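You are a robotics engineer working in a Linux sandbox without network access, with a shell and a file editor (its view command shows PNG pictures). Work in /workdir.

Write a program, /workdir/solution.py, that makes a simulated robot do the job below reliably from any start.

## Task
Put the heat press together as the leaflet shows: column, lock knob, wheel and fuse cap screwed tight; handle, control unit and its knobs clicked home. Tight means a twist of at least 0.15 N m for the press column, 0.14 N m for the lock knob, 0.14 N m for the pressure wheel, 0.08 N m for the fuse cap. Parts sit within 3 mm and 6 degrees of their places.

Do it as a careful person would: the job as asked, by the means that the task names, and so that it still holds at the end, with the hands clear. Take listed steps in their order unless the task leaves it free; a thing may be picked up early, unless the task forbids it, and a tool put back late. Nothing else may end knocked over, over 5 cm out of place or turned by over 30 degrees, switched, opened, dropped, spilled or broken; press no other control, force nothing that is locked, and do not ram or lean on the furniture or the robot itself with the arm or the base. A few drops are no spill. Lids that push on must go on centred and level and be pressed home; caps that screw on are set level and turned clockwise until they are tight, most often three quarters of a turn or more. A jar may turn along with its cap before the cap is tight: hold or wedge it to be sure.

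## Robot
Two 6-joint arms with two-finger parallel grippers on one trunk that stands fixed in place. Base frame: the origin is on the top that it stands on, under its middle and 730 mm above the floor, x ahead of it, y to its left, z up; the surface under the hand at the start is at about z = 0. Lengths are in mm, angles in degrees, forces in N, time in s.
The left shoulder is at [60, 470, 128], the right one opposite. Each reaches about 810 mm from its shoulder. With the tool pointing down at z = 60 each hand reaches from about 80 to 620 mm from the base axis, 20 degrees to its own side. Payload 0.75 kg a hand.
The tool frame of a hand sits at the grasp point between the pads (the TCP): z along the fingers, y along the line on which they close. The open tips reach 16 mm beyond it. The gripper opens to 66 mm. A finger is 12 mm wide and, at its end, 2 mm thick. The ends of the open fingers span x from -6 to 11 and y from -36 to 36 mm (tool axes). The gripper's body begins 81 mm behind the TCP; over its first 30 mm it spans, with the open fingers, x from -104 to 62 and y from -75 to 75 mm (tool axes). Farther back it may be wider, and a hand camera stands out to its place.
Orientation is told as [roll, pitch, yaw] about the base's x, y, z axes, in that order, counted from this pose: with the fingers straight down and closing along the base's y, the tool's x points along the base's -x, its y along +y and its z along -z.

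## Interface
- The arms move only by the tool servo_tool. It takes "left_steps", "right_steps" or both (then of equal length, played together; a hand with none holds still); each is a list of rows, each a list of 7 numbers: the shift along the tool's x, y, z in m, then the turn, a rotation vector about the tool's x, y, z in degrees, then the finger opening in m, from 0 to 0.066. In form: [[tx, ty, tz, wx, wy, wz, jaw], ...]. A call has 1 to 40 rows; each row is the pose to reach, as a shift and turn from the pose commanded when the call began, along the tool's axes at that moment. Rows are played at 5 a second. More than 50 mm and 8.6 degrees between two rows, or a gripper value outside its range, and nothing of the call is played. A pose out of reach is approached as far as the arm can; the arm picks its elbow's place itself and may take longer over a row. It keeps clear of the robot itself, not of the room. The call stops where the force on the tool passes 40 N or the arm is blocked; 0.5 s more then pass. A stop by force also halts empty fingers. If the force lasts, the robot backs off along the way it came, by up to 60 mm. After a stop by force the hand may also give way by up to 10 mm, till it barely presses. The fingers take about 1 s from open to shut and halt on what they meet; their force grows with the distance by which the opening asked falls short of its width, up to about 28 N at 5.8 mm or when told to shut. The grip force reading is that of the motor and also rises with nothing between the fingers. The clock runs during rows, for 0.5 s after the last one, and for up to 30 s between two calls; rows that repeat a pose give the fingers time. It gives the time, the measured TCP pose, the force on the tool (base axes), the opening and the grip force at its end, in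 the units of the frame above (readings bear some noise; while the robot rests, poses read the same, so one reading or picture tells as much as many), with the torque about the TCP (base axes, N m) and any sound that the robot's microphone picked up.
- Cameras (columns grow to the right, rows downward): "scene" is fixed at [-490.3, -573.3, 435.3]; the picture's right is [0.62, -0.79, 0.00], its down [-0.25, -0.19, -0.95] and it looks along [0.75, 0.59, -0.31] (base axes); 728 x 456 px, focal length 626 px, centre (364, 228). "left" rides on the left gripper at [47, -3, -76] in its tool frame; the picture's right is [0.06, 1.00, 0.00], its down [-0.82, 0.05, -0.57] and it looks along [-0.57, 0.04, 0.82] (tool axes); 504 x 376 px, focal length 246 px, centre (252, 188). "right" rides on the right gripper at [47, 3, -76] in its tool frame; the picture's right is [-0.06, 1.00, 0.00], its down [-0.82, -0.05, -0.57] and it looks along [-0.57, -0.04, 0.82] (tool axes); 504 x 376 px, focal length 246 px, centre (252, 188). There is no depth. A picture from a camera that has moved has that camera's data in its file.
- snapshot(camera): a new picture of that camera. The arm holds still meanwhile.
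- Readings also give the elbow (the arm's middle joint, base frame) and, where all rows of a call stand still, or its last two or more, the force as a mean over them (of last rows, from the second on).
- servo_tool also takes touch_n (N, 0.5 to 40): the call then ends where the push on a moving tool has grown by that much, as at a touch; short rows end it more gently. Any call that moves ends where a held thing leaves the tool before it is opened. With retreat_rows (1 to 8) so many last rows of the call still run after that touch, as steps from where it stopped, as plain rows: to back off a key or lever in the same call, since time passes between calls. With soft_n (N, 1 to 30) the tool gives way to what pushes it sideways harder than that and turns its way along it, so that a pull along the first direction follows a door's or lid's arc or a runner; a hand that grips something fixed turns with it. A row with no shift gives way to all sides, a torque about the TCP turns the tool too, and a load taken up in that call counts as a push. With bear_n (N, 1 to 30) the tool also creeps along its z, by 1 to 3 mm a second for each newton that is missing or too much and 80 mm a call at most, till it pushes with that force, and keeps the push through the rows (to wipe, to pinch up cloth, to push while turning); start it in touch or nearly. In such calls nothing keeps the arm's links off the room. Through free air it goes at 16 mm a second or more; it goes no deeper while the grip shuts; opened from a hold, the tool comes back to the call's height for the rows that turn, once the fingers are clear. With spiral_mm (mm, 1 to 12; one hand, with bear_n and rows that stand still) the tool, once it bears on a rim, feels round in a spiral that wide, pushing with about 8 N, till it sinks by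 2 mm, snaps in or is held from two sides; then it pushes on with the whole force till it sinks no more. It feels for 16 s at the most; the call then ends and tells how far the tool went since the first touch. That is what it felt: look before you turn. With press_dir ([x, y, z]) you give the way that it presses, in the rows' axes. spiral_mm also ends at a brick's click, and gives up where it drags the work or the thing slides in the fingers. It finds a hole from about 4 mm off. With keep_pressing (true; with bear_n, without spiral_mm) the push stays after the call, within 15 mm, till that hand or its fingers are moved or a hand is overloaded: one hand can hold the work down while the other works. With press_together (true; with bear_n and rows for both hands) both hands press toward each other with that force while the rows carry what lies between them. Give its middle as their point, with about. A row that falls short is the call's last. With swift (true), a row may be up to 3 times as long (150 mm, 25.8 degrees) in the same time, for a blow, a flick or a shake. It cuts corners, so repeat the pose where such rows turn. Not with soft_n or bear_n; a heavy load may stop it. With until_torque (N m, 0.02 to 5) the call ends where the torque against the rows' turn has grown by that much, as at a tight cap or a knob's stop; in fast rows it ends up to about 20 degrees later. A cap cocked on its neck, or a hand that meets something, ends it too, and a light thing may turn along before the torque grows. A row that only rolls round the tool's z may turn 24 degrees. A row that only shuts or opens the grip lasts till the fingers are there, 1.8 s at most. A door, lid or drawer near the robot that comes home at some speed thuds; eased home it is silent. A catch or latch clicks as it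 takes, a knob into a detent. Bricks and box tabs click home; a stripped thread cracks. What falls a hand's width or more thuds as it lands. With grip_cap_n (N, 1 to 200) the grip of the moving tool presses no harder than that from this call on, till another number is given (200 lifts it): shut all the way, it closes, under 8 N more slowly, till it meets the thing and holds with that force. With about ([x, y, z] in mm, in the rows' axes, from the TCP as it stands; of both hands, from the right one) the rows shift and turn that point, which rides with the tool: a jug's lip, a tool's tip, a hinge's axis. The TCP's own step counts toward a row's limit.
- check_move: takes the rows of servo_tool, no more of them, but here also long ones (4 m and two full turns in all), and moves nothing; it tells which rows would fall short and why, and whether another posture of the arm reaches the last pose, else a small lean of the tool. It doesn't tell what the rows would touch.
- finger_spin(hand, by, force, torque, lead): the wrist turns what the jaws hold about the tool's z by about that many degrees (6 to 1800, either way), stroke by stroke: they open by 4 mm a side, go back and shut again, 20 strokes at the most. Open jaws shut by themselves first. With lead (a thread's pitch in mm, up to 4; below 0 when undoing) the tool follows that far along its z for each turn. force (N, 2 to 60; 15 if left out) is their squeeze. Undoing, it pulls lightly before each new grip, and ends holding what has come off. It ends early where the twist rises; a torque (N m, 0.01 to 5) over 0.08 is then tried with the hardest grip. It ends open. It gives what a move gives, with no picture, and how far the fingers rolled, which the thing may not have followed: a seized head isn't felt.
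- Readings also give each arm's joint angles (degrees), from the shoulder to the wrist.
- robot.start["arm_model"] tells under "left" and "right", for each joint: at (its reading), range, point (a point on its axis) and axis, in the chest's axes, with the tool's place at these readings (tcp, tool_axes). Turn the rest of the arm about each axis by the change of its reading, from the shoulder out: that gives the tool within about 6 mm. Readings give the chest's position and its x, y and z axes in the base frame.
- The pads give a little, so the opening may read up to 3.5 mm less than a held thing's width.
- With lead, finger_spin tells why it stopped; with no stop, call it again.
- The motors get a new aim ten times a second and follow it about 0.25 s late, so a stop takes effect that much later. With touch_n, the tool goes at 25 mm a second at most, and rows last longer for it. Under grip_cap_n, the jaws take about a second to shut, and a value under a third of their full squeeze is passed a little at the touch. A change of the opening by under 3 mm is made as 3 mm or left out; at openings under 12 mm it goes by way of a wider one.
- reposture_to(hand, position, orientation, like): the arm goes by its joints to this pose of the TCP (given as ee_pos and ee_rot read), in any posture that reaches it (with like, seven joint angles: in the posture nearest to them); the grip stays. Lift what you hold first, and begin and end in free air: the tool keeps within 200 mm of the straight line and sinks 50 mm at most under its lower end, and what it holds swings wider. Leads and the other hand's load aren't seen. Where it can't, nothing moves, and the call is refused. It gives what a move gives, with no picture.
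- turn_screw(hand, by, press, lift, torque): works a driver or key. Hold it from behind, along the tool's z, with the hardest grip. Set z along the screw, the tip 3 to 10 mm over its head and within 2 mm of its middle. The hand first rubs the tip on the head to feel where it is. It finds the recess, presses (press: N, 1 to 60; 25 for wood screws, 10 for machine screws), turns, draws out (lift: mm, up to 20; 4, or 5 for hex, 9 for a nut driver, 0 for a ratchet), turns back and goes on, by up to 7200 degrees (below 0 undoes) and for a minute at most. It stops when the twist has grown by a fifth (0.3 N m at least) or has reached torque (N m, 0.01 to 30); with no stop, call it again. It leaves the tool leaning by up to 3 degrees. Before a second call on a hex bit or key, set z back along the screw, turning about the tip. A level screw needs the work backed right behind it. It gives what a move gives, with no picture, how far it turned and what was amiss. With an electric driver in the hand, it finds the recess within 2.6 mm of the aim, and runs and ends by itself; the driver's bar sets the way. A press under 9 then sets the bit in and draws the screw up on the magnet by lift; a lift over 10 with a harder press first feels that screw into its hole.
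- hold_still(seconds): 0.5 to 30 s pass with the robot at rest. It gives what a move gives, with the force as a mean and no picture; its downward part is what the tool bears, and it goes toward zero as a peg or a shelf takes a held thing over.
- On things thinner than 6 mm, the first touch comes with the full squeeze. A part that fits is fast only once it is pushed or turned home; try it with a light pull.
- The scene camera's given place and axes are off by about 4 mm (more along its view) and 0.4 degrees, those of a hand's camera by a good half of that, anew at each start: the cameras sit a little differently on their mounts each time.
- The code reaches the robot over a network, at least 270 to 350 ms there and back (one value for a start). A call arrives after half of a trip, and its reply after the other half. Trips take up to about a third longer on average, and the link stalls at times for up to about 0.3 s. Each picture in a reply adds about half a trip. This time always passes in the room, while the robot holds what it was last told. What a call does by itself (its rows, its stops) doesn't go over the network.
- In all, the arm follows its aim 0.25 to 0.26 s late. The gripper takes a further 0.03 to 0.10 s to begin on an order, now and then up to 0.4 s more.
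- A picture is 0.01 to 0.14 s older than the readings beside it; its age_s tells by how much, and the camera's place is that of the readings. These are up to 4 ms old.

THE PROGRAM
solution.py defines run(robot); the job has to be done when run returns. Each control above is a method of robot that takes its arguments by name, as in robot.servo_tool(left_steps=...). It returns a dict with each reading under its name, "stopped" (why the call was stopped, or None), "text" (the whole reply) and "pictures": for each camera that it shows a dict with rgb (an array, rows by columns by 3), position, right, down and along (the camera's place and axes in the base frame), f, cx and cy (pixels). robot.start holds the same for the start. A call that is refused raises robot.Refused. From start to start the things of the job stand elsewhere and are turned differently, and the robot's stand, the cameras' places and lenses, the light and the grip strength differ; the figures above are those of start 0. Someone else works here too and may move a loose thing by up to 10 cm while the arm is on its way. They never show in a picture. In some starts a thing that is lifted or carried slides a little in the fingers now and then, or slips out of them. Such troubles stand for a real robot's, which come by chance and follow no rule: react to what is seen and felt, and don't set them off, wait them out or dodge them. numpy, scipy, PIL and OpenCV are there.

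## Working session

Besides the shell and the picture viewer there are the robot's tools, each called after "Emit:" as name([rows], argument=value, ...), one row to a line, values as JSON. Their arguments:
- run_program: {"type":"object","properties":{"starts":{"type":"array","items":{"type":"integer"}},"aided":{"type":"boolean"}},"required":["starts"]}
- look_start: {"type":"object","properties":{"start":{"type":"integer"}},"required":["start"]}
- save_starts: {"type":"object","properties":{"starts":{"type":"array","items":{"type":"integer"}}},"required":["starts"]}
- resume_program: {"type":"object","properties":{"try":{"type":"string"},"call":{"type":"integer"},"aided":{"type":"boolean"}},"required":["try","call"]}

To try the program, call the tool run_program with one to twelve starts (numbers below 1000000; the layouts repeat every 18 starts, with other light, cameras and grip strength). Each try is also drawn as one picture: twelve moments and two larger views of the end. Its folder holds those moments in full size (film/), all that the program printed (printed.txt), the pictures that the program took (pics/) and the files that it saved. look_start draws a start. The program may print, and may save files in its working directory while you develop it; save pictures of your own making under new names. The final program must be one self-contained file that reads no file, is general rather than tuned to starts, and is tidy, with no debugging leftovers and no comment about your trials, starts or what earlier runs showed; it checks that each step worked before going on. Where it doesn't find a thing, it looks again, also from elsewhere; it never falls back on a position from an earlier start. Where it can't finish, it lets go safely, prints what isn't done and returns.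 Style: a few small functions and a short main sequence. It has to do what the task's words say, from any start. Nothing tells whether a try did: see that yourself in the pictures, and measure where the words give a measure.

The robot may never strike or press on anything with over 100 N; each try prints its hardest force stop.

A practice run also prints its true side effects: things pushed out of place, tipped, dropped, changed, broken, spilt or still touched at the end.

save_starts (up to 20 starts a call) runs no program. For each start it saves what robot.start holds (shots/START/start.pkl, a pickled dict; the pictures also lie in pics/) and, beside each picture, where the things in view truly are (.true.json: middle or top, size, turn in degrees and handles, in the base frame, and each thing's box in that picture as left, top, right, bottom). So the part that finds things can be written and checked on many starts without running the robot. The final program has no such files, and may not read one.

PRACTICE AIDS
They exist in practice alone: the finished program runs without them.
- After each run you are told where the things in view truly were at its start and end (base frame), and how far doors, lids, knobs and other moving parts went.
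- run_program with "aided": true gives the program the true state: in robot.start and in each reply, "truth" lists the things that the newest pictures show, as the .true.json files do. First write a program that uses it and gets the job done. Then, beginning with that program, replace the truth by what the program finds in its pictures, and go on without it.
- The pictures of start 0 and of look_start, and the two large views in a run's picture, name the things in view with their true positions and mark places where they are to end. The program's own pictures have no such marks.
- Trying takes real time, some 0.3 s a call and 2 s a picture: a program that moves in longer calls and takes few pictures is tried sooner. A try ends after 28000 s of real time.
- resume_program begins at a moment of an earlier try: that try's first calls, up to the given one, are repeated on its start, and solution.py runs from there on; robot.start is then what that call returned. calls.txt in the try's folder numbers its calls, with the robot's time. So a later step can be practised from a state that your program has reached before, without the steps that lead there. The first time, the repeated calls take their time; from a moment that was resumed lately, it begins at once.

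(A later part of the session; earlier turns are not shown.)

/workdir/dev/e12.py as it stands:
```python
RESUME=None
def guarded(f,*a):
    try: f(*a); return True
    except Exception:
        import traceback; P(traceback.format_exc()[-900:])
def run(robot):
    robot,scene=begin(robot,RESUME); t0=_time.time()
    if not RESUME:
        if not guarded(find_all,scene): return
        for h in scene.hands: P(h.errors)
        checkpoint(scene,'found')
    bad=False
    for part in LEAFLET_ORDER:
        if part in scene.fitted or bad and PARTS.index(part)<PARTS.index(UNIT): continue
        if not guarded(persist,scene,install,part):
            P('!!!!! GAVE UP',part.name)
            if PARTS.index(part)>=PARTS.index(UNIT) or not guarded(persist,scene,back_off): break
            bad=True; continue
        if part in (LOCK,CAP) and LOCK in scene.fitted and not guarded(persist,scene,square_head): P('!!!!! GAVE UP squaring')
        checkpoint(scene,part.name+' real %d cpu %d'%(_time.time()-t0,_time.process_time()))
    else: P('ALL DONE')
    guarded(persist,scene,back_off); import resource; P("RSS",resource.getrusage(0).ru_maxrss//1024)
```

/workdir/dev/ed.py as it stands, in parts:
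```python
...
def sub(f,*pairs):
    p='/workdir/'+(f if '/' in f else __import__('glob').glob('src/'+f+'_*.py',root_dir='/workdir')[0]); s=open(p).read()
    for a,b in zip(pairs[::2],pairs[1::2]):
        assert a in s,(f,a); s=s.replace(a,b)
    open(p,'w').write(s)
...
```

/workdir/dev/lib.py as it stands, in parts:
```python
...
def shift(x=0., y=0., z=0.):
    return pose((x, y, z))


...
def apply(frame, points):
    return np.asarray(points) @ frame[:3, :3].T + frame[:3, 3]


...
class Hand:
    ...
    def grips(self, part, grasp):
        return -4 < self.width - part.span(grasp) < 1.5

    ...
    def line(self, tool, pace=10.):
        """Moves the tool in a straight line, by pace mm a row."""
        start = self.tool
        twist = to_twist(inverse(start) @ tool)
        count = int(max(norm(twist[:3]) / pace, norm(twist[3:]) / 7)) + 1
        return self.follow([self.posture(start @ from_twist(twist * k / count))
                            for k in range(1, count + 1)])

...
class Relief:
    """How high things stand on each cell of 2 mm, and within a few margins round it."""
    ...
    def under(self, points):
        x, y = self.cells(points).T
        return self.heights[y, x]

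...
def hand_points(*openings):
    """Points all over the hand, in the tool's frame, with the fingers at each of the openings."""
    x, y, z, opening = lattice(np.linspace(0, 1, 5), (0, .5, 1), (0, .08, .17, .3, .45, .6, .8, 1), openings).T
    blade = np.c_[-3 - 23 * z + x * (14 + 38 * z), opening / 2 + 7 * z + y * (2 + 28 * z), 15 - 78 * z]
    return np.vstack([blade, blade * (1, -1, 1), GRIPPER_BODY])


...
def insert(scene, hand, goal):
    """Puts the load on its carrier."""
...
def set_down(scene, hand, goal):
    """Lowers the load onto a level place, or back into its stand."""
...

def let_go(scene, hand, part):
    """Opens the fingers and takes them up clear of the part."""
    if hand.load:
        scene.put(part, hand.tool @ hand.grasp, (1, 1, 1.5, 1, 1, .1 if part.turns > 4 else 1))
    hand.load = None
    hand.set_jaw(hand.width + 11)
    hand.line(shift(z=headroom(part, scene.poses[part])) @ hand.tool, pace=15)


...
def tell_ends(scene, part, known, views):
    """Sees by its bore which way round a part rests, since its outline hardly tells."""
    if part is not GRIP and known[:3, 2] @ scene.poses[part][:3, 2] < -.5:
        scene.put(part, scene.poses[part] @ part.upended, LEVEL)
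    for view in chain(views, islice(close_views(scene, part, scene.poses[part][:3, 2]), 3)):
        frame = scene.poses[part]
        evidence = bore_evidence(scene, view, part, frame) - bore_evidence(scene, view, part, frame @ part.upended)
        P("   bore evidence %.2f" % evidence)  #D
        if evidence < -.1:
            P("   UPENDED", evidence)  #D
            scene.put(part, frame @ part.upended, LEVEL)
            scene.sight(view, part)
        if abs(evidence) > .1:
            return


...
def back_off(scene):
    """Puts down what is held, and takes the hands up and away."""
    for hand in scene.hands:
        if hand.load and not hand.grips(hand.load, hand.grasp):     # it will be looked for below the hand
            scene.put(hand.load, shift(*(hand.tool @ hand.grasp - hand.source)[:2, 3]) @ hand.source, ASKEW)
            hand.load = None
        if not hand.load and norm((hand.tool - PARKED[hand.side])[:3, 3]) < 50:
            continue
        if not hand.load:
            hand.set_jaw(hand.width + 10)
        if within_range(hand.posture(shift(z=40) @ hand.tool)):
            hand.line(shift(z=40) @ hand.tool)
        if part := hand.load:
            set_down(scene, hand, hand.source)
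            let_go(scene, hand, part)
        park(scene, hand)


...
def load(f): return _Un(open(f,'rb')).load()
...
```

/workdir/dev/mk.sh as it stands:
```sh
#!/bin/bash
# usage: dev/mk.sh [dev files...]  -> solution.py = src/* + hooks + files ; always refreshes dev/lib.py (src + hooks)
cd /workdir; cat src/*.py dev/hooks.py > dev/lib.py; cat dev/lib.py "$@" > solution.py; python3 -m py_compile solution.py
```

```bash
cd /workdir; grep -v 'settle\| see \|push ' runs/048_start1263/out.txt | awk '/##### lower platen/{f=1} f' | cut -c1-170 | head -70; grep -n -i 'stopped\|left the tool\|thud' runs/048_start1263/out.txt | cut -c1-220 | head
```

```text
##### lower platen left cost 376 lean 0 [175.  60.   0.]
   at grasp [ 0.56 -0.31  0.67  0.41  0.75  0.16]
   width 55.8
 268 load lower platen q0.90 n356 d[-0.2  0.1 -0.4  0.4 -0.5  0.1] err [-0.7 -8.1 -0.5] tilt 0/0.3
 270 load lower platen q0.89 n356 d[ 0.5  0.  -1.   0.1 -2.2  0.2] err [-3.  -8.3 -0.2] tilt 1/2.4
 277 load lower platen q0.94 n358 d[ 0.2 -0.2 -0.4 -0.5 -1.1 -0.3] err [-4.1 -8.7 -0.7] tilt 0/1.0
   dipped to 0.4/-4.0 [-0.18 -0.87 -0.17]
 283 locate lower platen: 0.52 s0.60 q0.87 (174 60) U90 | 0.31 s0.35 q0.88 (175 59) U-90 | 0.10 s0.24 q0.43 (202 74) L180
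##### lower platen left cost 3 lean 0 True
   at grasp [ 0.7   0.12  2.01  0.16  0.57 -0.  ]
   width 55.8
   [294 servo_tool t=637.5] stopped in row 8 (left hand): the held thing left the tool; the commanded pose is now the measured one
!!!!! TROUBLE 296 the lower platen is not between the fingers
 305 locate lower platen: 0.59 s0.63 q0.93 (174 60) U90 | 0.33 s0.35 q0.94 (176 59) U-90 | 0.09 s0.26 q0.34 (142 60) L3
##### lower platen left cost 8 lean 0 True
   at grasp [-1.54 -0.04  2.21 -0.11 -0.36  0.09]
   width 55.8
 318 load lower platen q0.90 n342 d[-0.1  0.1 -0.1 -0.4 -0.1  0.2] err [-3.7 -8.3 -0. ] tilt 1/0.9
 324 load lower platen q0.76 n335 d[-0.7 -0.6 -0.1  1.   3.   1.3] err [ -3.7 -10.2   3.1] tilt 1/3.2
 337 load lower platen q0.85 n335 d[-0.2  0.2 -0.1  0.4  0.4  0.1] err [ -3.5 -10.4   2. ] tilt 2/1.2
   dipped to 3.9/2.5 [-0.79 -0.17  3.19]
 339 load lower platen q0.85 n328 d[-0.5  0.3  0.2  0.8  2.4 -0.2] err [ -3.4 -10.1   0.7] tilt 0/2.4
   peck 0 stuck at 2.3 [-0.65 -0.73  0.88] [ 0.3 -1.1 19.5]
   seated? True [ 0.5  -0.1   0.84 -0.73  1.8  -0.59] lower platen [285.0, 161.0, 50.0] yaw -86.0 tilt 0 z [40.0, 59.0] TRUE miss [-0.3 -0.8 -0.3]
== CHECKPOINT lower platen real 1027 cpu 112 call 345
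 349 locate silicone pad: 1.44 s1.56 q0.92 (310 496) U90 | 0.32 s0.35 q0.92 (311 496) U91 | 0.12 s0.31 q0.40 (316 492) L-177
##### silicone pad left cost 7 lean 0 True
   at grasp [ 0.28  0.39  0.05 -0.85  0.04 -0.15]
   width 47.6
   [362 servo_tool t=799.2] stopped in row 33 (left hand): the held thing left the tool; the commanded pose is now the measured one
!!!!! TROUBLE 363 the left hand was stopped on its way
 370 locate silicone pad: 0.00 s0.35 q0.00 (282 153) U91 | 0.00 s0.20 q0.00 (12 -118) L-0 | 0.00 s0.20 q0.00 (12 -118) L180
 396 locate silicone pad: 0.03 s0.23 q0.14 (238 150) L-177 | 0.03 s0.23 q0.13 (238 150) L3 | 0.00 s0.37 q0.00 (452 -558) L-90
 396 locate heat knob: 0.81 s1.26 q0.64 (310 -80) U0 | 0.44 s1.26 q0.35 (307 -77) U0 | 0.40 s1.26 q0.31 (308 -83) U0
 396 locate silicone pad: 0.00 s0.37 q0.00 (428 -558) L-90 | 0.00 s0.37 q0.00 (428 -558) L90 | 0.00 s0.33 q0.00 (358 -556) L-90
 396 locate silicone pad: 0.00 s0.37 q0.00 (428 -558) L-90 | 0.00 s0.37 q0.00 (428 -558) L90 | 0.00 s0.33 q0.00 (358 -556) L-90
 396 locate silicone pad: 0.00 s0.37 q0.00 (428 -558) L-90 | 0.00 s0.37 q0.00 (428 -558) L90 | 0.00 s0.33 q0.00 (358 -556) L-90
 422 locate silicone pad: 0.10 s0.29 q0.33 (322 156) L-177 | 0.09 s0.29 q0.32 (322 156) L3 | 0.03 s0.29 q0.11 (309 157) L5
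 422 locate heat knob: 0.42 s1.14 q0.37 (310 -80) U0 | 0.23 s0.72 q0.32 (312 -80) L90 | 0.23 s0.72 q0.31 (312 -80) L-90
 422 locate silicone pad: 0.10 s0.29 q0.33 (322 156) L-177 | 0.09 s0.29 q0.32 (322 156) L3 | 0.03 s0.29 q0.11 (309 157) L5
 427 locate silicone pad: 0.10 s0.35 q0.28 (313 156) L-176 | 0.06 s0.20 q0.28 (322 156) L3 | 0.05 s0.20 q0.28 (322 156) L-177
 427 locate silicone pad: 0.09 s0.31 q0.28 (324 156) L-177 | 0.08 s0.31 q0.26 (324 156) L3 | 0.04 s0.31 q0.11 (312 157) L6
 431 locate silicone pad: 0.12 s0.35 q0.34 (316 154) L-174 | 0.09 s0.29 q0.31 (322 160) L-177 | 0.09 s0.29 q0.31 (322 160) L3
 431 locate silicone pad: 0.14 s0.33 q0.43 (324 158) L-174 | 0.12 s0.33 q0.36 (309 154) L3 | 0.09 s0.33 q0.27 (324 158) L6
 435 locate silicone pad: 0.23 s0.31 q0.74 (312 160) L-177 | 0.22 s0.31 q0.73 (312 160) L3 | 0.16 s0.35 q0.46 (316 157) L-176
!!!!! TROUBLE 450 neither hand can take the silicone pad to its place
 478 locate silicone pad: 0.16 s0.39 q0.42 (307 155) L-176 | 0.13 s0.39 q0.33 (306 156) L-177 | 0.12 s0.39 q0.32 (322 156) L3
 478 locate heat knob: 0.63 s1.13 q0.55 (314 -78) U0 | 0.35 s0.68 q0.51 (314 -76) L135 | 0.32 s0.68 q0.46 (314 -76) L-45
 478 locate silicone pad: 0.07 s0.31 q0.24 (324 154) L180 | 0.07 s0.31 q0.23 (324 154) L-0 | 0.00 s0.26 q0.01 (346 160) U93
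 478 locate silicone pad: 0.07 s0.31 q0.24 (324 154) L180 | 0.07 s0.31 q0.23 (324 154) L-0 | 0.00 s0.26 q0.01 (346 160) U93
 478 locate silicone pad: 0.07 s0.31 q0.24 (324 154) L180 | 0.07 s0.31 q0.23 (324 154) L-0 | 0.00 s0.26 q0.01 (346 160) U93
 504 locate silicone pad: 0.17 s0.35 q0.48 (301 154) L4 | 0.17 s0.35 q0.47 (306 152) L4 | 0.15 s0.35 q0.42 (324 158) L6
   PROPPED (295.4 153.2 53.1) yaw 94.1 tilt 92.4
 504 locate heat knob: 0.42 s1.15 q0.37 (312 -80) U0 | 0.23 s0.74 q0.31 (314 -80) L75 | 0.18 s0.74 q0.25 (314 -80) L-105
 509 locate silicone pad: 0.15 s0.35 q0.42 (303 154) L4 | 0.11 s0.35 q0.31 (302 157) L5 | 0.06 s0.35 q0.17 (299 155) L5
 509 locate silicone pad: 0.11 s0.33 q0.34 (324 158) L-177 | 0.10 s0.33 q0.32 (324 158) L3 | 0.04 s0.33 q0.11 (309 155) L3
 513 locate silicone pad: 0.10 s0.35 q0.30 (316 157) L-176 | 0.09 s0.29 q0.30 (322 160) L-177 | 0.08 s0.29 q0.29 (322 160) L3
 513 locate silicone pad: 0.12 s0.37 q0.33 (326 158) L6 | 0.11 s0.37 q0.30 (326 158) L-174 | 0.05 s0.27 q0.20 (342 162) U99
 517 locate silicone pad: 0.14 s0.35 q0.41 (317 157) L4 | 0.10 s0.30 q0.32 (324 148) L-177 | 0.09 s0.30 q0.31 (324 148) L3
 542 locate silicone pad: 0.08 s0.25 q0.32 (444 170) L3 | 0.08 s0.25 q0.32 (444 170) L-177 | 0.04 s0.31 q0.14 (326 152) L-177
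 542 locate heat knob: 0.77 s1.11 q0.69 (314 -80) U0 | 0.76 s1.11 q0.69 (314 -78) U0 | 0.39 s1.11 q0.35 (315 -83) U-0
 542 locate silicone pad: 0.08 s0.24 q0.32 (444 174) L-177 | 0.07 s0.24 q0.31 (444 174) L3 | 0.03 s0.29 q0.10 (326 154) L-177
 547 locate silicone pad: 0.08 s0.35 q0.24 (444 174) L-177 | 0.04 s0.26 q0.14 (410 183) U93 | 0.03 s0.26 q0.12 (414 181) U93
 547 locate silicone pad: 0.07 s0.24 q0.31 (444 174) L3 | 0.07 s0.24 q0.31 (444 174) L-177 | 0.03 s0.29 q0.10 (326 154) L-177
 551 locate silicone pad: 0.08 s0.35 q0.23 (444 174) L3 | 0.04 s0.18 q0.25 (442 184) L-177 | 0.04 s0.18 q0.24 (442 184) L3
 551 locate silicone pad: 0.07 s0.24 q0.31 (444 174) L3 | 0.07 s0.24 q0.31 (444 174) L-177 | 0.03 s0.29 q0.11 (326 154) L-177
 555 locate silicone pad: 0.08 s0.35 q0.22 (444 174) L3 | 0.05 s0.19 q0.24 (444 184) L3 | 0.05 s0.19 q0.24 (444 184) L-177
!!!!! TROUBLE 555 the silicone pad is not to be seen
 583 locate silicone pad: 0.16 s0.39 q0.41 (300 156) L4 | 0.14 s0.39 q0.36 (306 156) L4 | 0.13 s0.39 q0.32 (314 156) L-177
 583 locate heat knob: 0.77 s1.29 q0.60 (316 -80) U0 | 0.43 s1.29 q0.33 (314 -81) U0 | 0.42 s1.29 q0.32 (313 -75) U0
194:   [294 servo_tool t=637.5] stopped in row 8 (left hand): the held thing left the tool; the commanded pose is now the measured one
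230:   [362 servo_tool t=799.2] stopped in row 33 (left hand): the held thing left the tool; the commanded pose is now the measured one
231:!!!!! TROUBLE 363 the left hand was stopped on its way
451:   [879 servo_tool t=2227.6] the right tool went since the first touch: [9.9, -5.5, -7.3] / stopped in row 10 (right hand): it sank and bears again, or is held from two sides; the commanded pose is now the measured o
458:   [887 servo_tool t=2239.7] stopped in row 3 (right hand): the force on the tool passed its limit at 40 N (the readings are from after the stop); the commanded pose is now the measured one
522:   [972 servo_tool t=2415.3] stopped in row 3 (left hand): the force on the tool passed its limit at 40 N (the readings are from after the stop); the commanded pose is now the measured one
544:   [1005 servo_tool t=2485.0] heard: thud
546:!!!!! TROUBLE 1007 the right hand was stopped on its way
631:   [1119 servo_tool t=2748.4] stopped in row 5 (left hand): the force on the tool passed its limit at 40 N (the readings are from after the stop); the commanded pose is now the measured one
652:   [1144 servo_tool t=2799.0] heard: thud
```

```bash
cd /workdir; grep -B12 -A6 'TROUBLE 1800' runs/048_start1403/out.txt | cut -c1-200; cat dev/hooks.py | head -120
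```

```text
 1779 load control unit q0.95 n597 d[ 0. -0.  0. -0. -0.  0.] err [-8.6 -3.2 -0.4] tilt 0/0.2
   dipped to 0.2/-4.0 [0.46 0.74 0.13]
 1785 locate control unit: 0.31 s0.38 q0.82 (160 -74) U30 | 0.30 s0.35 q0.85 (160 -74) U30 | 0.17 s0.38 q0.45 (160 -74) U-150
 1785 see control unit q0.81 n350 d[ 0.7 -0.8 -0.1 -0.  -0.2  0.2] err [-8.2 -3.3 -0.5] tilt 0/0.1
 1785 see control unit q0.87 n344 d[-0.3  0.3 -0.1 -0.1 -0.   0.1] err [-8.4 -3.3 -0.5] tilt 0/0.1
##### control unit left cost 27 lean 10 True
 1788 see control unit q0.82 n419 d[-0.1 -1.1 -1.3 -0.   0.2  0. ] err [-8.2 -3.5 -0.7] tilt 0/0.0
 1795 see control unit q0.85 n550 d[-0.3  0.  -0.5 -0.   0.2  0. ] err [-8.4 -3.5 -0.7] tilt 0/0.1
   at grasp [ 1.9  -0.59  3.06  0.41  0.38 -0.02]
   width 55.6
 1798 load control unit q0.86 n526 d[ 0.1 -0.1 -0.2 -0.5  0.1  0.2] err [-8.7 -3.7 -1.3] tilt 0/0.4
   [1799 servo_tool t=2915.7] stopped in row 6 (left hand): the held thing left the tool; the commanded pose is now the measured one
!!!!! TROUBLE 1800 the left hand was stopped on its way
 1809 locate control unit: 0.29 s0.34 q0.85 (160 -56) U27 | 0.16 s0.34 q0.46 (160 -56) U-153 | 0.08 s0.35 q0.23 (181 -47) U30
 1809 see control unit q0.85 n338 d[-0.1 -1.7 -0.   0.1 -0.  -0.7] err [-8.4 -3.3 -0.5] tilt 0/0.0
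 1809 see control unit q0.90 n301 d[-0.2  0.3 -0.5 -0.1 -0.  -0. ] err [-8.6 -3.1 -0.6] tilt 0/0.0
##### control unit left cost 25 lean 0 True
 1811 see control unit q0.95 n439 d[-0.4 -0.2 -0.4  0.  -0.1 -0. ] err [-8.7 -3.2 -0.7] tilt 0/0.0
 1817 see control unit q0.95 n595 d[ 0.1 -0.2 -0.   0.  -0.1  0. ] err [-8.6 -3.2 -0.7] tilt 0/0.1
# ======== dev hooks (not part of the final program)
import pickle as _pk, time as _time, os as _os
np.set_printoptions(suppress=True,linewidth=220,precision=2)
_out=None
def P(*a):
    global _out
    if _out is None: _out=open('out.txt','w')
    print(*a,file=_out,flush=True)
_scene=[]
class Rec:
    def __init__(s,r): s._r=r; s.start=r.start; s.Refused=r.Refused; s.n=0; s.log=[('start',{},r.start)]; s.truth={t['name']:t for t in r.start.get('truth') or []}
    def __getattr__(s,k):
        f=getattr(s._r,k)
        def g(**kw):
            s.n+=1
            if k=='snapshot' and _scene: _os.makedirs('ck',exist_ok=True); save((_scene[0],s.truth,s.n-1),'ck/%d.pkl'%(s.n-1))
            try: d=f(**kw)
            except s.Refused as e: P('   REFUSED',s.n,k,str(e)[:300]); raise
            s.truth.update({t['name']:t for t in d.get('truth') or []})
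            x=[l for l in d['text'].split('\n') if not l.startswith(('right_','left_','chest','left joints','right joints','truth','time_s','taken','stops so far'))]
            if x and k!='check_move': P('   [%d %s t=%s]'%(s.n,k,d.get('time_s')),' / '.join(x)[:400])
            return d
        return g
    def __reduce__(s): return (dict,())
    def dump(s): _pk.dump(s.log,open('rec.pkl','wb'))
def tpose(robot,name):
    t=robot.truth[name]; return shift(t['centre'][0],t['centre'][1],t['foot_top_z'][0])@turn(z=t['yaw'])
def tstr(robot,name):
    t=robot.truth.get(name); return t and '%s %s yaw %s tilt %s z %s'%(name,t['centre'],t['yaw'],t['tilt'],t['foot_top_z'])
def overlay(view,items,s=2,crop=(0,0,504,260),others=(),text=''):
    im=view.image*(1-.5*(cv2.morphologyEx(view.hidden,cv2.MORPH_GRADIENT,np.ones((2,2)))[...,None]*np.array([-4,1,1])))
    im=cv2.resize(np.clip(im,0,255).astype(np.uint8),None,fx=s,fy=s,interpolation=cv2.INTER_CUBIC); C=inverse(view.camera)
    for i,(shape,T) in enumerate(items):
        o=visible_outline(view,shape,C@T,[(a,C@b) for a,b in list(others)+items[:i]+items[i+1:]])
        if len(o.points)<2: continue
        g,sc=nearest_edges(view,o,1.5)
        for uv,a,b in zip(o.pixels,g,sc): cv2.circle(im,tuple(np.round(((uv+.5)*s-.5)*8).astype(int).tolist()),6,(0,255,0) if b>.25 and abs(a)<1 else (255,0,255),-1,cv2.LINE_AA,3)
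    im=im[int(crop[1]*s):int(crop[3]*s),int(crop[0]*s):int(crop[2]*s)].copy()
    if text: cv2.rectangle(im,(0,0),(7*len(text),13),(0,0,0),-1); cv2.putText(im,text,(1,10),0,.38,(255,255,0))
    return im
def sheet(ims,cols=2,out='view/m.png'):
    ims=list(ims)
    while len(ims)%cols: ims.append(ims[0]*0)
    cv2.imwrite(out,np.vstack([np.hstack(ims[i:i+cols]) for i in range(0,len(ims),cols)])[...,::-1])
def _vget(s): d=dict(s.__dict__); d['image']=np.clip(d['image']*.85+.5,0,255).astype(np.uint8); return d
def _vset(s,d): s.__dict__.update(d); s.image=d['image'].astype(np.float32)/np.float32(.85)
View.__getstate__=_vget; View.__setstate__=_vset
class _Pk(_pk.Pickler):
    def persistent_id(s,o): return o.__name__ if isinstance(o,type) and globals().get(o.__name__) is o and o.__module__==View.__module__ else None
class _Un(_pk.Unpickler):
    def persistent_load(s,n): return globals()[n]
def save(o,f): _Pk(open(f,'wb')).dump(o)
def load(f): return _Un(open(f,'rb')).load()
Scene.tried={part:[] for part in PARTS}

_T={'base':'heat press base'}; _shots=[]; _robot=[None]
def truepose(part):
    t=_robot[0].truth.get(_T.get(part.name,part.name))
    if t is None: return None
    if t['tilt']>60: return pose(t['centre'])@turn(y=90)@pose(-part.top/2)
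    return shift(t['centre'][0],t['centre'][1],sum(t['foot_top_z'])/2-t['size'][2]/2)@turn(z=t['yaw']+(90 if part in(ARM,UNIT) else 0))
def pstr(T): return '(%.1f %.1f %.1f) yaw %.1f tilt %.1f'%(*T[:3,3],heading(T[:3,0]),angle_between(T[:3,2],UP))
def seen(scene,view,part,guess,result,what='see'):
    r=_robot[0]; t=r.truth.get(_T.get(part.name,part.name)); T=scene.poses.get(part,result.pose)
    tr=' err %s tilt %s/%.1f'%(np.round(apply(T,(0,0,t['size'][2]/2))-t['centre'],1),t['tilt'],angle_between(T[:3,2],UP)) if t else ''
    P(' %d %s %s q%.2f n%d d%s%s'%(r.n,what,part.name,result.quality,result.count,np.round(to_twist(inverse(guess)@result.pose),1),tr))
    _os.makedirs('o',exist_ok=True)
    cv2.imwrite('o/%04d_%s_%s.jpg'%(r.n,what,part.name.split()[-1]),overlay(view,[(scene.shape(part),result.pose)],1.5,(0,0,504,300),text='%d %s %s %.2f'%(r.n,what,part.name,result.quality))[...,::-1])
def _pid(s,o):
    if isinstance(o,Part): return 'part:'+o.name+'2'*(o is TRAYS[1])
    return o.__name__ if isinstance(o,type) and globals().get(o.__name__) is o and o.__module__==View.__module__ else None
_Pk.persistent_id=_pid
_Un.persistent_load=lambda s,n: TRAYS[1] if n=='part:tray2' else next(p for p in PARTS if p.name==n[5:]) if n.startswith('part:') else globals()[n]
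def checkpoint(scene,tag):
    r=_robot[0]; P('== CHECKPOINT',tag,'call',r.n); _os.makedirs('ck',exist_ok=True); save((scene,r.truth,r.n),'ck/%d.pkl'%r.n)
def begin(robot,resume=None):
    robot=_robot[0]=Rec(robot)
    if not resume: _scene[:]=[Scene(robot)]; return robot,_scene[0]
    scene,robot.truth,robot.n=load('/workdir/runs/%s/ck/%d.pkl'%resume)
    for h in scene.hands: h.robot=robot; h.__dict__.setdefault('clicks',0)
    _scene.append(scene); return robot,scene

def played(h,rows):
    with open('plays.txt','a') as f: print(_robot[0].n,SIGN[h.side],PARTS.index(h.load) if h.load else 0,*np.round(np.r_[rows[max(len(rows)-5,0)],rows[-1],h.q,h.force,h.torque],3),file=f)
_ms=[]
def settling(miss,k,tol):
    if k==0: _ms.clear()
    _ms.append('%.1f'%norm(miss))
    if norm(miss)<tol and k>0 or k==7: P('   settle',*_ms)
_tw=[]
def twisting(h,end):
    _tw.append('%.2f/%.1f'%(-h.torque@h.tool[:3,2],abs(h.command[5]-h.q[5])))
    if end: P('   %d twist'%_robot[0].n,*_tw,'w',h.width); _tw.clear()
def tmiss(part):
    a,b=truepose(part),truepose(part.carrier)
    return '' if a is None or b is None else 'TRUE miss %s'%(a-b@part.seat)[:3,3].round(1)
_jd=[]
def judged(part,score=None,frame=None,quality=None):
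    if score is not None: return _jd.append((quality*score,score,quality,frame))
    P(' %d locate %s:'%(_robot[0].n,part.name),' | '.join('%.2f s%.2f q%.2f (%.0f %.0f) %s%.0f'%(m,s,q,*apply(T,part.top/2)[:2],'U' if T[2,2]>.5 else 'L',heading(T[:3,0] if T[2,2]>.5 else T[:3,2])) for m,s,q,T in sorted(_jd,key=lambda j:-j[0])[:3])); _jd.clear()
def surveyed(views): save((views[:12],views[12:],_robot[0].truth),'survey.pkl')
```

```bash
cd /workdir; cat dev/ed.py; python3 - <<'E'
import sys; sys.path.insert(0,'dev')
from ed import *
sub('i','''        if evidence < -.1:
''','''        if upended := evidence < -.2:
''','''        if abs(evidence) > .1:
''','''        if upended or evidence > .1:
''')
sub('h','''def let_go(scene, hand, part):''','''def put_back(scene, hand):
    """Sets the load down where it came from or, if there is no way there, on what is right below it."""
    try:
        set_down(scene, hand, hand.source)
    except Trouble:
        if not hand.grips(hand.load, hand.grasp):
            raise
        points = apply(hand.tool, np.vstack([hand_points(hand.width), apply(hand.grasp, hand.load.cloud)]))
        hand.line(shift(z=(Relief(scene).under(points) - points[:, 2]).max()) @ hand.tool, pace=5)


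def let_go(scene, hand, part):''')
sub('j','''            set_down(scene, hand, hand.source)
''','''            put_back(scene, hand)
''')
E
cat src/d_fit.py src/b_shape.py
```

```text
import re
def sub(f,*pairs):
    p='/workdir/'+(f if '/' in f else __import__('glob').glob('src/'+f+'_*.py',root_dir='/workdir')[0]); s=open(p).read()
    for a,b in zip(pairs[::2],pairs[1::2]):
        assert a in s,(f,a); s=s.replace(a,b)
    open(p,'w').write(s)
def fn(f,new):
    """replace a def (top level or method) by name"""
    p='/workdir/'+(f if '/' in f else __import__('glob').glob('src/'+f+'_*.py',root_dir='/workdir')[0]); s=open(p).read()
    new=new.strip('\n'); ind,name=re.match(r'( *)def (\w+)',new).groups()
    m=re.search(r'^%sdef %s\(.*?\n(?=\n*^ {0,%d}\S|\n*\Z)'%(ind,name,len(ind)),s,re.S|re.M); assert m,name
    open(p,'w').write(s[:m.start()]+new+'\n'+s[m.end():])
# ---------------------------------------------------------------- fitting outlines to pictures

def channel_sum(values):
    return values[..., 0] + values[..., 1] + values[..., 2]


def tint(rgb):
    """Log brightness and two hues, which shade hardly changes."""
    rgb = np.asarray(rgb, np.float32)
    total = np.maximum(channel_sum(rgb), 0) + 40
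    return np.stack([.35 * np.log(total), 2 * (rgb[..., 0] - rgb[..., 1]) / total,
                     2 * (rgb[..., 2] - rgb[..., 1]) / total], -1)


TINTS = tint(list(COLOURS.values()))


def white_balanced(rgb):
    """The picture with its greys made neutral and about as bright as the table."""
    pixels = rgb[::3, ::3].reshape(-1, 3).astype(float)
    low, high = pixels.min(1), pixels.max(1)
    greys = pixels[(low > 70) & (high < 250) & (low > .68 * high)]
    if len(greys) < 50:
        return rgb.astype(np.float32)
    cast = np.median(greys / greys.mean(1, keepdims=True), 0)
    return (rgb / cast / np.clip(np.percentile(greys, 60) / 195, .75, 1.2)).astype(np.float32)


class View:
    """A hand camera's picture with the posture in which it was taken."""

    def __init__(self, hand, picture):
        self.hand, self.q, self.opening = hand, hand.q, hand.width
        self.image = white_balanced(picture["rgb"])
        self.focal, self.centre = picture["f"], np.array([picture["cx"], picture["cy"]]) - .5
        self.hidden = self.finger_mask()

    @property
    def tool(self):
        return self.hand.frames(self.q)[-1]

    @property
    def camera(self):
        return self.tool @ self.hand.mount

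    def pixels(self, points):
        return self.centre + self.focal * points[..., :2] / np.maximum(points[..., 2:], 1)

    def rays(self, pixels):
        return unit(np.c_[(pixels - self.centre) / self.focal, np.ones(len(pixels))])

    def shows(self, pixels):
        size = np.array(self.hidden.shape[::-1])
        u, v = np.clip(pixels.round(), 0, size - 1).astype(int).T
        return (pixels > 3).all(1) & (pixels < size - 4).all(1) & (self.hidden[v, u] == 0)

    def finger_mask(self):
        blade = [(-.3, 0, 14.3), (9.7, 0, 14.3), (9.7, 1.5, 14.3), (20.5, 26, -40),
                 (-26, 7, -58), (-26, 60, -58), (20, 40, -55)]
        knuckle = [(19, 12, -29), (21, 17, -33), (22, 30, -33), (22, 50, -35), (10, 8, -55),
                   (20, 50, -55)]
        mask = np.zeros(self.image.shape[:2], np.uint8)
        for corners, side in product((blade, knuckle), (1, -1)):
            corners = np.add(corners, (0, self.opening / 2, 0)) * (1, side, 1)
            outline = self.pixels(apply(inverse(self.hand.mount), corners))
            cv2.fillConvexPoly(mask, cv2.convexHull(outline.round().astype(np.int32)), 1)
        return cv2.dilate(mask, np.ones((7, 7), np.uint8))


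def cast_rays(scene, rays):
    """Distance and colour of what each ray meets first; the scene is in the camera's frame."""
    depth, colour = np.full(len(rays), np.inf), np.zeros(len(rays), int)
    for shape, frame in scene:
        eye, along = inverse(frame)[:3, 3], rays @ frame[:3, :3]
        for solid in shape:
            offset = solid.centre - eye
            near = np.flatnonzero(offset @ offset - (along @ offset) ** 2 < solid.radius ** 2)
            slope = along[near] @ solid.normals.T + 1e-12
            cut = (solid.offsets - solid.normals @ eye) / slope
            entry = np.where(slope < 0, cut, -np.inf).max(1)
            hit = (entry < np.where(slope > 0, cut, np.inf).min(1)) & (entry > 0) \
                & (entry < depth[near])
            depth[near[hit]], colour[near[hit]] = entry[hit], list(COLOURS).index(solid.colour)
    return depth, colour


@dataclass
class Outline:
    """Points on a shape's visible edges, their normals in the picture and the step in tint there."""
    points: np.ndarray
    pixels: np.ndarray
    normals: np.ndarray
    steps: np.ndarray
    border: np.ndarray


def visible_outline(view, shape, frame, others, gap=3):
    edges = np.vstack([solid.edges for solid in shape])
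    to_eye = inverse(frame)[:3, 3] - (edges[:, :3] + edges[:, 3:6]) / 2
    first, second = ((edges[:, k:k + 3] * to_eye).sum(1) > 0 for k in (6, 9))
    drawn = (first != second) | (first & second & (edges[:, 12] > 0))
    span = edges[:, 3:6] - edges[:, :3]
    length = norm(np.cross(span, to_eye), axis=1) / (to_eye ** 2).sum(1) * view.focal / gap * drawn
    ends = np.cumsum(length)
    marks = np.arange(.5, ends[-1])
    edge = np.searchsorted(ends, marks)
    points = edges[edge, 3:6] - ((ends[edge] - marks) / length[edge])[:, None] * span[edge]
    seen = apply(frame, points)
    keep = (seen[:, 2] > 15) & view.shows(view.pixels(seen))
    points, seen, edge = points[keep], seen[keep], edge[keep]
    pixels = view.pixels(seen)
    normals = unit(view.pixels(apply(frame, points + 1e-3 * span[edge])) - pixels)[:, ::-1] * (1, -1)
    rays = view.rays(np.vstack([pixels, pixels - .7 * normals, pixels + .7 * normals]))
    depth, colour = (a.reshape(3, -1) for a in cast_rays([(shape, frame), *others], rays))
    keep = depth[0] > norm(seen, axis=1) - .6
    return Outline(points[keep], pixels[keep], normals[keep],
                   np.nan_to_num(TINTS[colour[2]] - TINTS[colour[1]])[keep], (colour[1] != colour[2])[keep])


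def edge_scores(outline, change):
    """From 0 to 1, how well changes of tint (points x places x 3) match the outline's edges."""
    size = norm(outline.steps, axis=1)[:, None]
    coloured = (change * outline.steps[:, None]).sum(2) / (size ** 2 + 1e-6)
    plain = np.where(outline.border, .7, .35)[:, None] * np.tanh(norm(change, axis=2) / .08)
    return np.where(size > .15, np.tanh(2.5 * np.maximum(coloured, 0)), plain)


def sample(image, pixels):
    return cv2.remap(image, pixels.astype(np.float32), None, cv2.INTER_LINEAR,
                     borderMode=cv2.BORDER_REPLICATE)


def best_slide(view, outline, reach):
    """The shift in the picture that lays the outline best on the edges there."""
    stride = max(reach / 16, 1)
    steps = np.arange(-reach, reach + .1, stride)
    slides = np.stack(np.meshgrid(steps, steps), -1).reshape(-1, 2)
    tints = tint(cv2.GaussianBlur(view.image, (0, 0), .7))
    places, across = outline.pixels[:, None] + slides, outline.normals[:, None] * (.7 + .6 * stride)
    scores = edge_scores(outline, sample(tints, places + across) - sample(tints, places - across))
    scores = np.where(sample(view.hidden, places) > 0, .2, scores).mean(0)
    return slides[np.argmax(scores * (1 - .15 * (slides ** 2).sum(1) / reach ** 2))]


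def nearest_edges(view, outline, reach):
    """For each outline point the best edge across it: its distance in pixels and its score."""
    steps = np.arange(-reach - 1.5, reach + 1.6, .5)
    places = outline.pixels[:, None] + outline.normals[:, None] * steps[:, None]
    along = outline.normals[:, None, ::-1] * (1, -1)
    profile = sum(sample(view.image, places + k * along) for k in (-1, 0, 1)) / 3
    profile = cv2.GaussianBlur(profile, (5, 1), 1)
    contrast, tints = norm(profile[:, 4:] - profile[:, :-4], axis=2), tint(profile)
    before, here, after = contrast[:, :-2], contrast[:, 1:-1], contrast[:, 2:]
    scores = edge_scores(outline, tints[:, 6:] - tints[:, :-6])
    scores *= (here >= before) & (here > after) & (sample(view.hidden, places)[:, 3:-3] == 0)
    peaks = steps[3:-3] + .25 * (before - after) / np.minimum(before - 2 * here + after, -1e-6)
    best = np.arange(len(scores)), np.argmax(scores * np.exp(-.4 * (steps[3:-3] / reach) ** 2), 1)
    return np.clip(peaks[best], -reach - 1, reach + 1), scores[best]


def pixel_jacobian(view, frame, points, directions):
    """How far the points move in the picture along the directions with a twist of the frame."""
    seen = apply(frame, points)
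    slope = np.c_[directions, -(directions * seen[:, :2]).sum(1) / seen[:, 2]]
    slope = (slope * view.focal / seen[:, 2:]) @ frame[:3, :3]
    return np.c_[slope, np.cross(points, slope) * RAD]


@dataclass
class Fit:
    """A fitted pose, what the picture tells about its twist, and the share of edges found."""
    pose: np.ndarray
    information: np.ndarray
    quality: float = 0.
    count: int = 0

    @property
    def good(self):
        return self.quality > .5 and self.quality * self.count > 8


def snap_to_edges(view, shape, guess, covariance, others, reaches):
    """Moves a shape from the guess, as far as the covariance allows, onto edges ever nearer."""
    to_camera = inverse(view.camera)
    others = [(other, to_camera @ frame) for other, frame in others]
    start, prior, twist = to_camera @ guess, np.linalg.inv(covariance), np.zeros(6)
    for reach in reaches:
        frame = start @ from_twist(twist)
        outline = visible_outline(view, shape, frame, others)
        if len(outline.points) < 8:
            return Fit(guess, np.zeros((6, 6)))
        jacobian = pixel_jacobian(view, frame, outline.points, outline.normals)
        doubt = 1.5 + 2.5 * np.sqrt(((jacobian @ covariance) * jacobian).sum(1).mean())
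        if reach is None:
            slide = best_slide(view, outline, min(doubt, 45))
            gaps, scores, reach = outline.normals @ slide, np.ones(len(jacobian)), 100
        else:
            reach = min(reach, np.ceil(doubt))
            gaps, scores = nearest_edges(view, outline, reach)
        step = np.zeros(6)
        for scale in np.maximum(reach * np.array([.6, .4, .25, .2]), .45):
            weights = scores ** 2 / (1 + ((gaps - jacobian @ step) / scale) ** 2) / min(scale, 1) / 2
            information = jacobian.T @ (jacobian * weights[:, None])
            step = np.linalg.solve(information + prior, jacobian.T @ (weights * gaps) - prior @ twist)
        twist = to_twist(from_twist(twist) @ from_twist(step))
    found = ((np.abs(gaps - jacobian @ step) < 1) & (scores > .25))[outline.border]
    surprise = max(twist @ prior @ twist - 6, 0) / 150
    return Fit(guess @ from_twist(twist), information, found.sum() / (len(found) + 1) - surprise, len(found))


def fit(view, shape, guess, covariance, others=()):
    """Fits a shape by a wide search and, unless that is convincing, also by a narrow one."""
    wide = snap_to_edges(view, shape, guess, covariance, others, (None, 8, 5, 3, 2, 1.5))
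    if wide.quality > .85 or not wide.count:
        return wide
    narrow = snap_to_edges(view, shape, guess, covariance, others, (3, 2, 2, 1.5))
    return max(wide, narrow, key=lambda each: each.quality)


# ---------------------------------------------------------------- shapes

COLOURS = {"pale": (190, 190, 190), "teal": (50, 135, 142), "black": (50, 50, 53),
           "hole": (20, 35, 38), "red": (190, 68, 60), "blue": (55, 92, 180),
           "orange": (225, 135, 55), "gold": (160, 130, 45), "wood": (185, 148, 100),
           "yellow": (225, 185, 70), "metal": (170, 170, 175), "white": (215, 212, 205),
           "mirror": (np.nan,) * 3}
CIRCLE = 1.005 * np.array([(np.cos(a), np.sin(a)) for a in np.arange(24) * np.pi / 12]) / 2
SQUARE = np.array([(1, 1), (-1, 1), (-1, -1), (1, -1)]) / 2


@dataclass(eq=False)
class Solid:
    """A convex solid between a lower and an upper outline."""
    colour: str
    lower: np.ndarray
    upper: np.ndarray

    def __post_init__(self):
        lower, upper, count = self.lower, self.upper, len(self.lower)
        next_lower, next_upper = np.roll(lower, -1, 0), np.roll(upper, -1, 0)
        sides = unit(np.cross(next_lower - lower, upper - lower))
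        self.normals = np.vstack([sides, UP, -UP])
        self.offsets = np.r_[(sides * lower).sum(1), upper[0, 2], -lower[0, 2]]
        self.corners = np.vstack([lower, upper])
        self.centre = self.corners.mean(0)
        self.radius = norm(self.corners - self.centre, axis=1).max()
        up, sharp = np.tile(UP, (count, 1)), np.ones(count)
        # An edge is its two ends, the normals of its two faces and whether it is a crease.
        self.edges = np.c_[upper, next_upper, sides, up, sharp]
        if upper[0, 2] - lower[0, 2] > .5:
            self.edges = np.vstack([
                self.edges, np.c_[lower, next_lower, sides, -up, sharp],
                np.c_[lower, upper, sides, np.roll(sides, 1, 0), sharp * (count == 4)]])


def prism(colour, outline, z0, z1, at=(0, 0), top=None):
    rings = (outline, z0), (outline if top is None else top, z1)
    return Solid(colour, *(np.c_[np.add(ring, at), np.full(len(ring), z)] for ring, z in rings))


def box(colour, length, width, z0, z1, at=(0, 0)):
    return prism(colour, SQUARE * (length, width), z0, z1, at)


def drum(colour, diameter, z0, z1, at=(0, 0), top=None):
    return prism(colour, CIRCLE * diameter, z0, z1, at, CIRCLE * (top or diameter))


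def rim(colour, length, width, wall, z0, z1, at=(0, 0)):
    x, y = at
    return [solid for k in (-.5, .5) for solid in (
        box(colour, wall, width, z0, z1, (x + k * (length - wall), y)),
        box(colour, length, wall, z0, z1, (x, y + k * (width - wall))))]


def finger(side, opening):
    def outline(x0, x1, y0, y1):
        return (np.array([(x1, y1), (x0, y1), (x0, y0), (x1, y0)]) * (1, side))[::side]
    return prism("black", outline(-14.4, 17.4, 3.87, 19.2), -25, 14.25, (0, side * opening / 2),
                 top=outline(-.3, 9.7, -.06, 1.46))
```

```bash
cd /workdir; dev/mk.sh dev/e12.py; rm -rf runs/048*/pics runs/047*/o; df -h . | tail -1; free -m | head -2
```

```text
/dev/vda        252G   11G   71G  14% /
               total        used        free      shared  buff/cache   available
Mem:            3984         438        2942          13         899        3546
```

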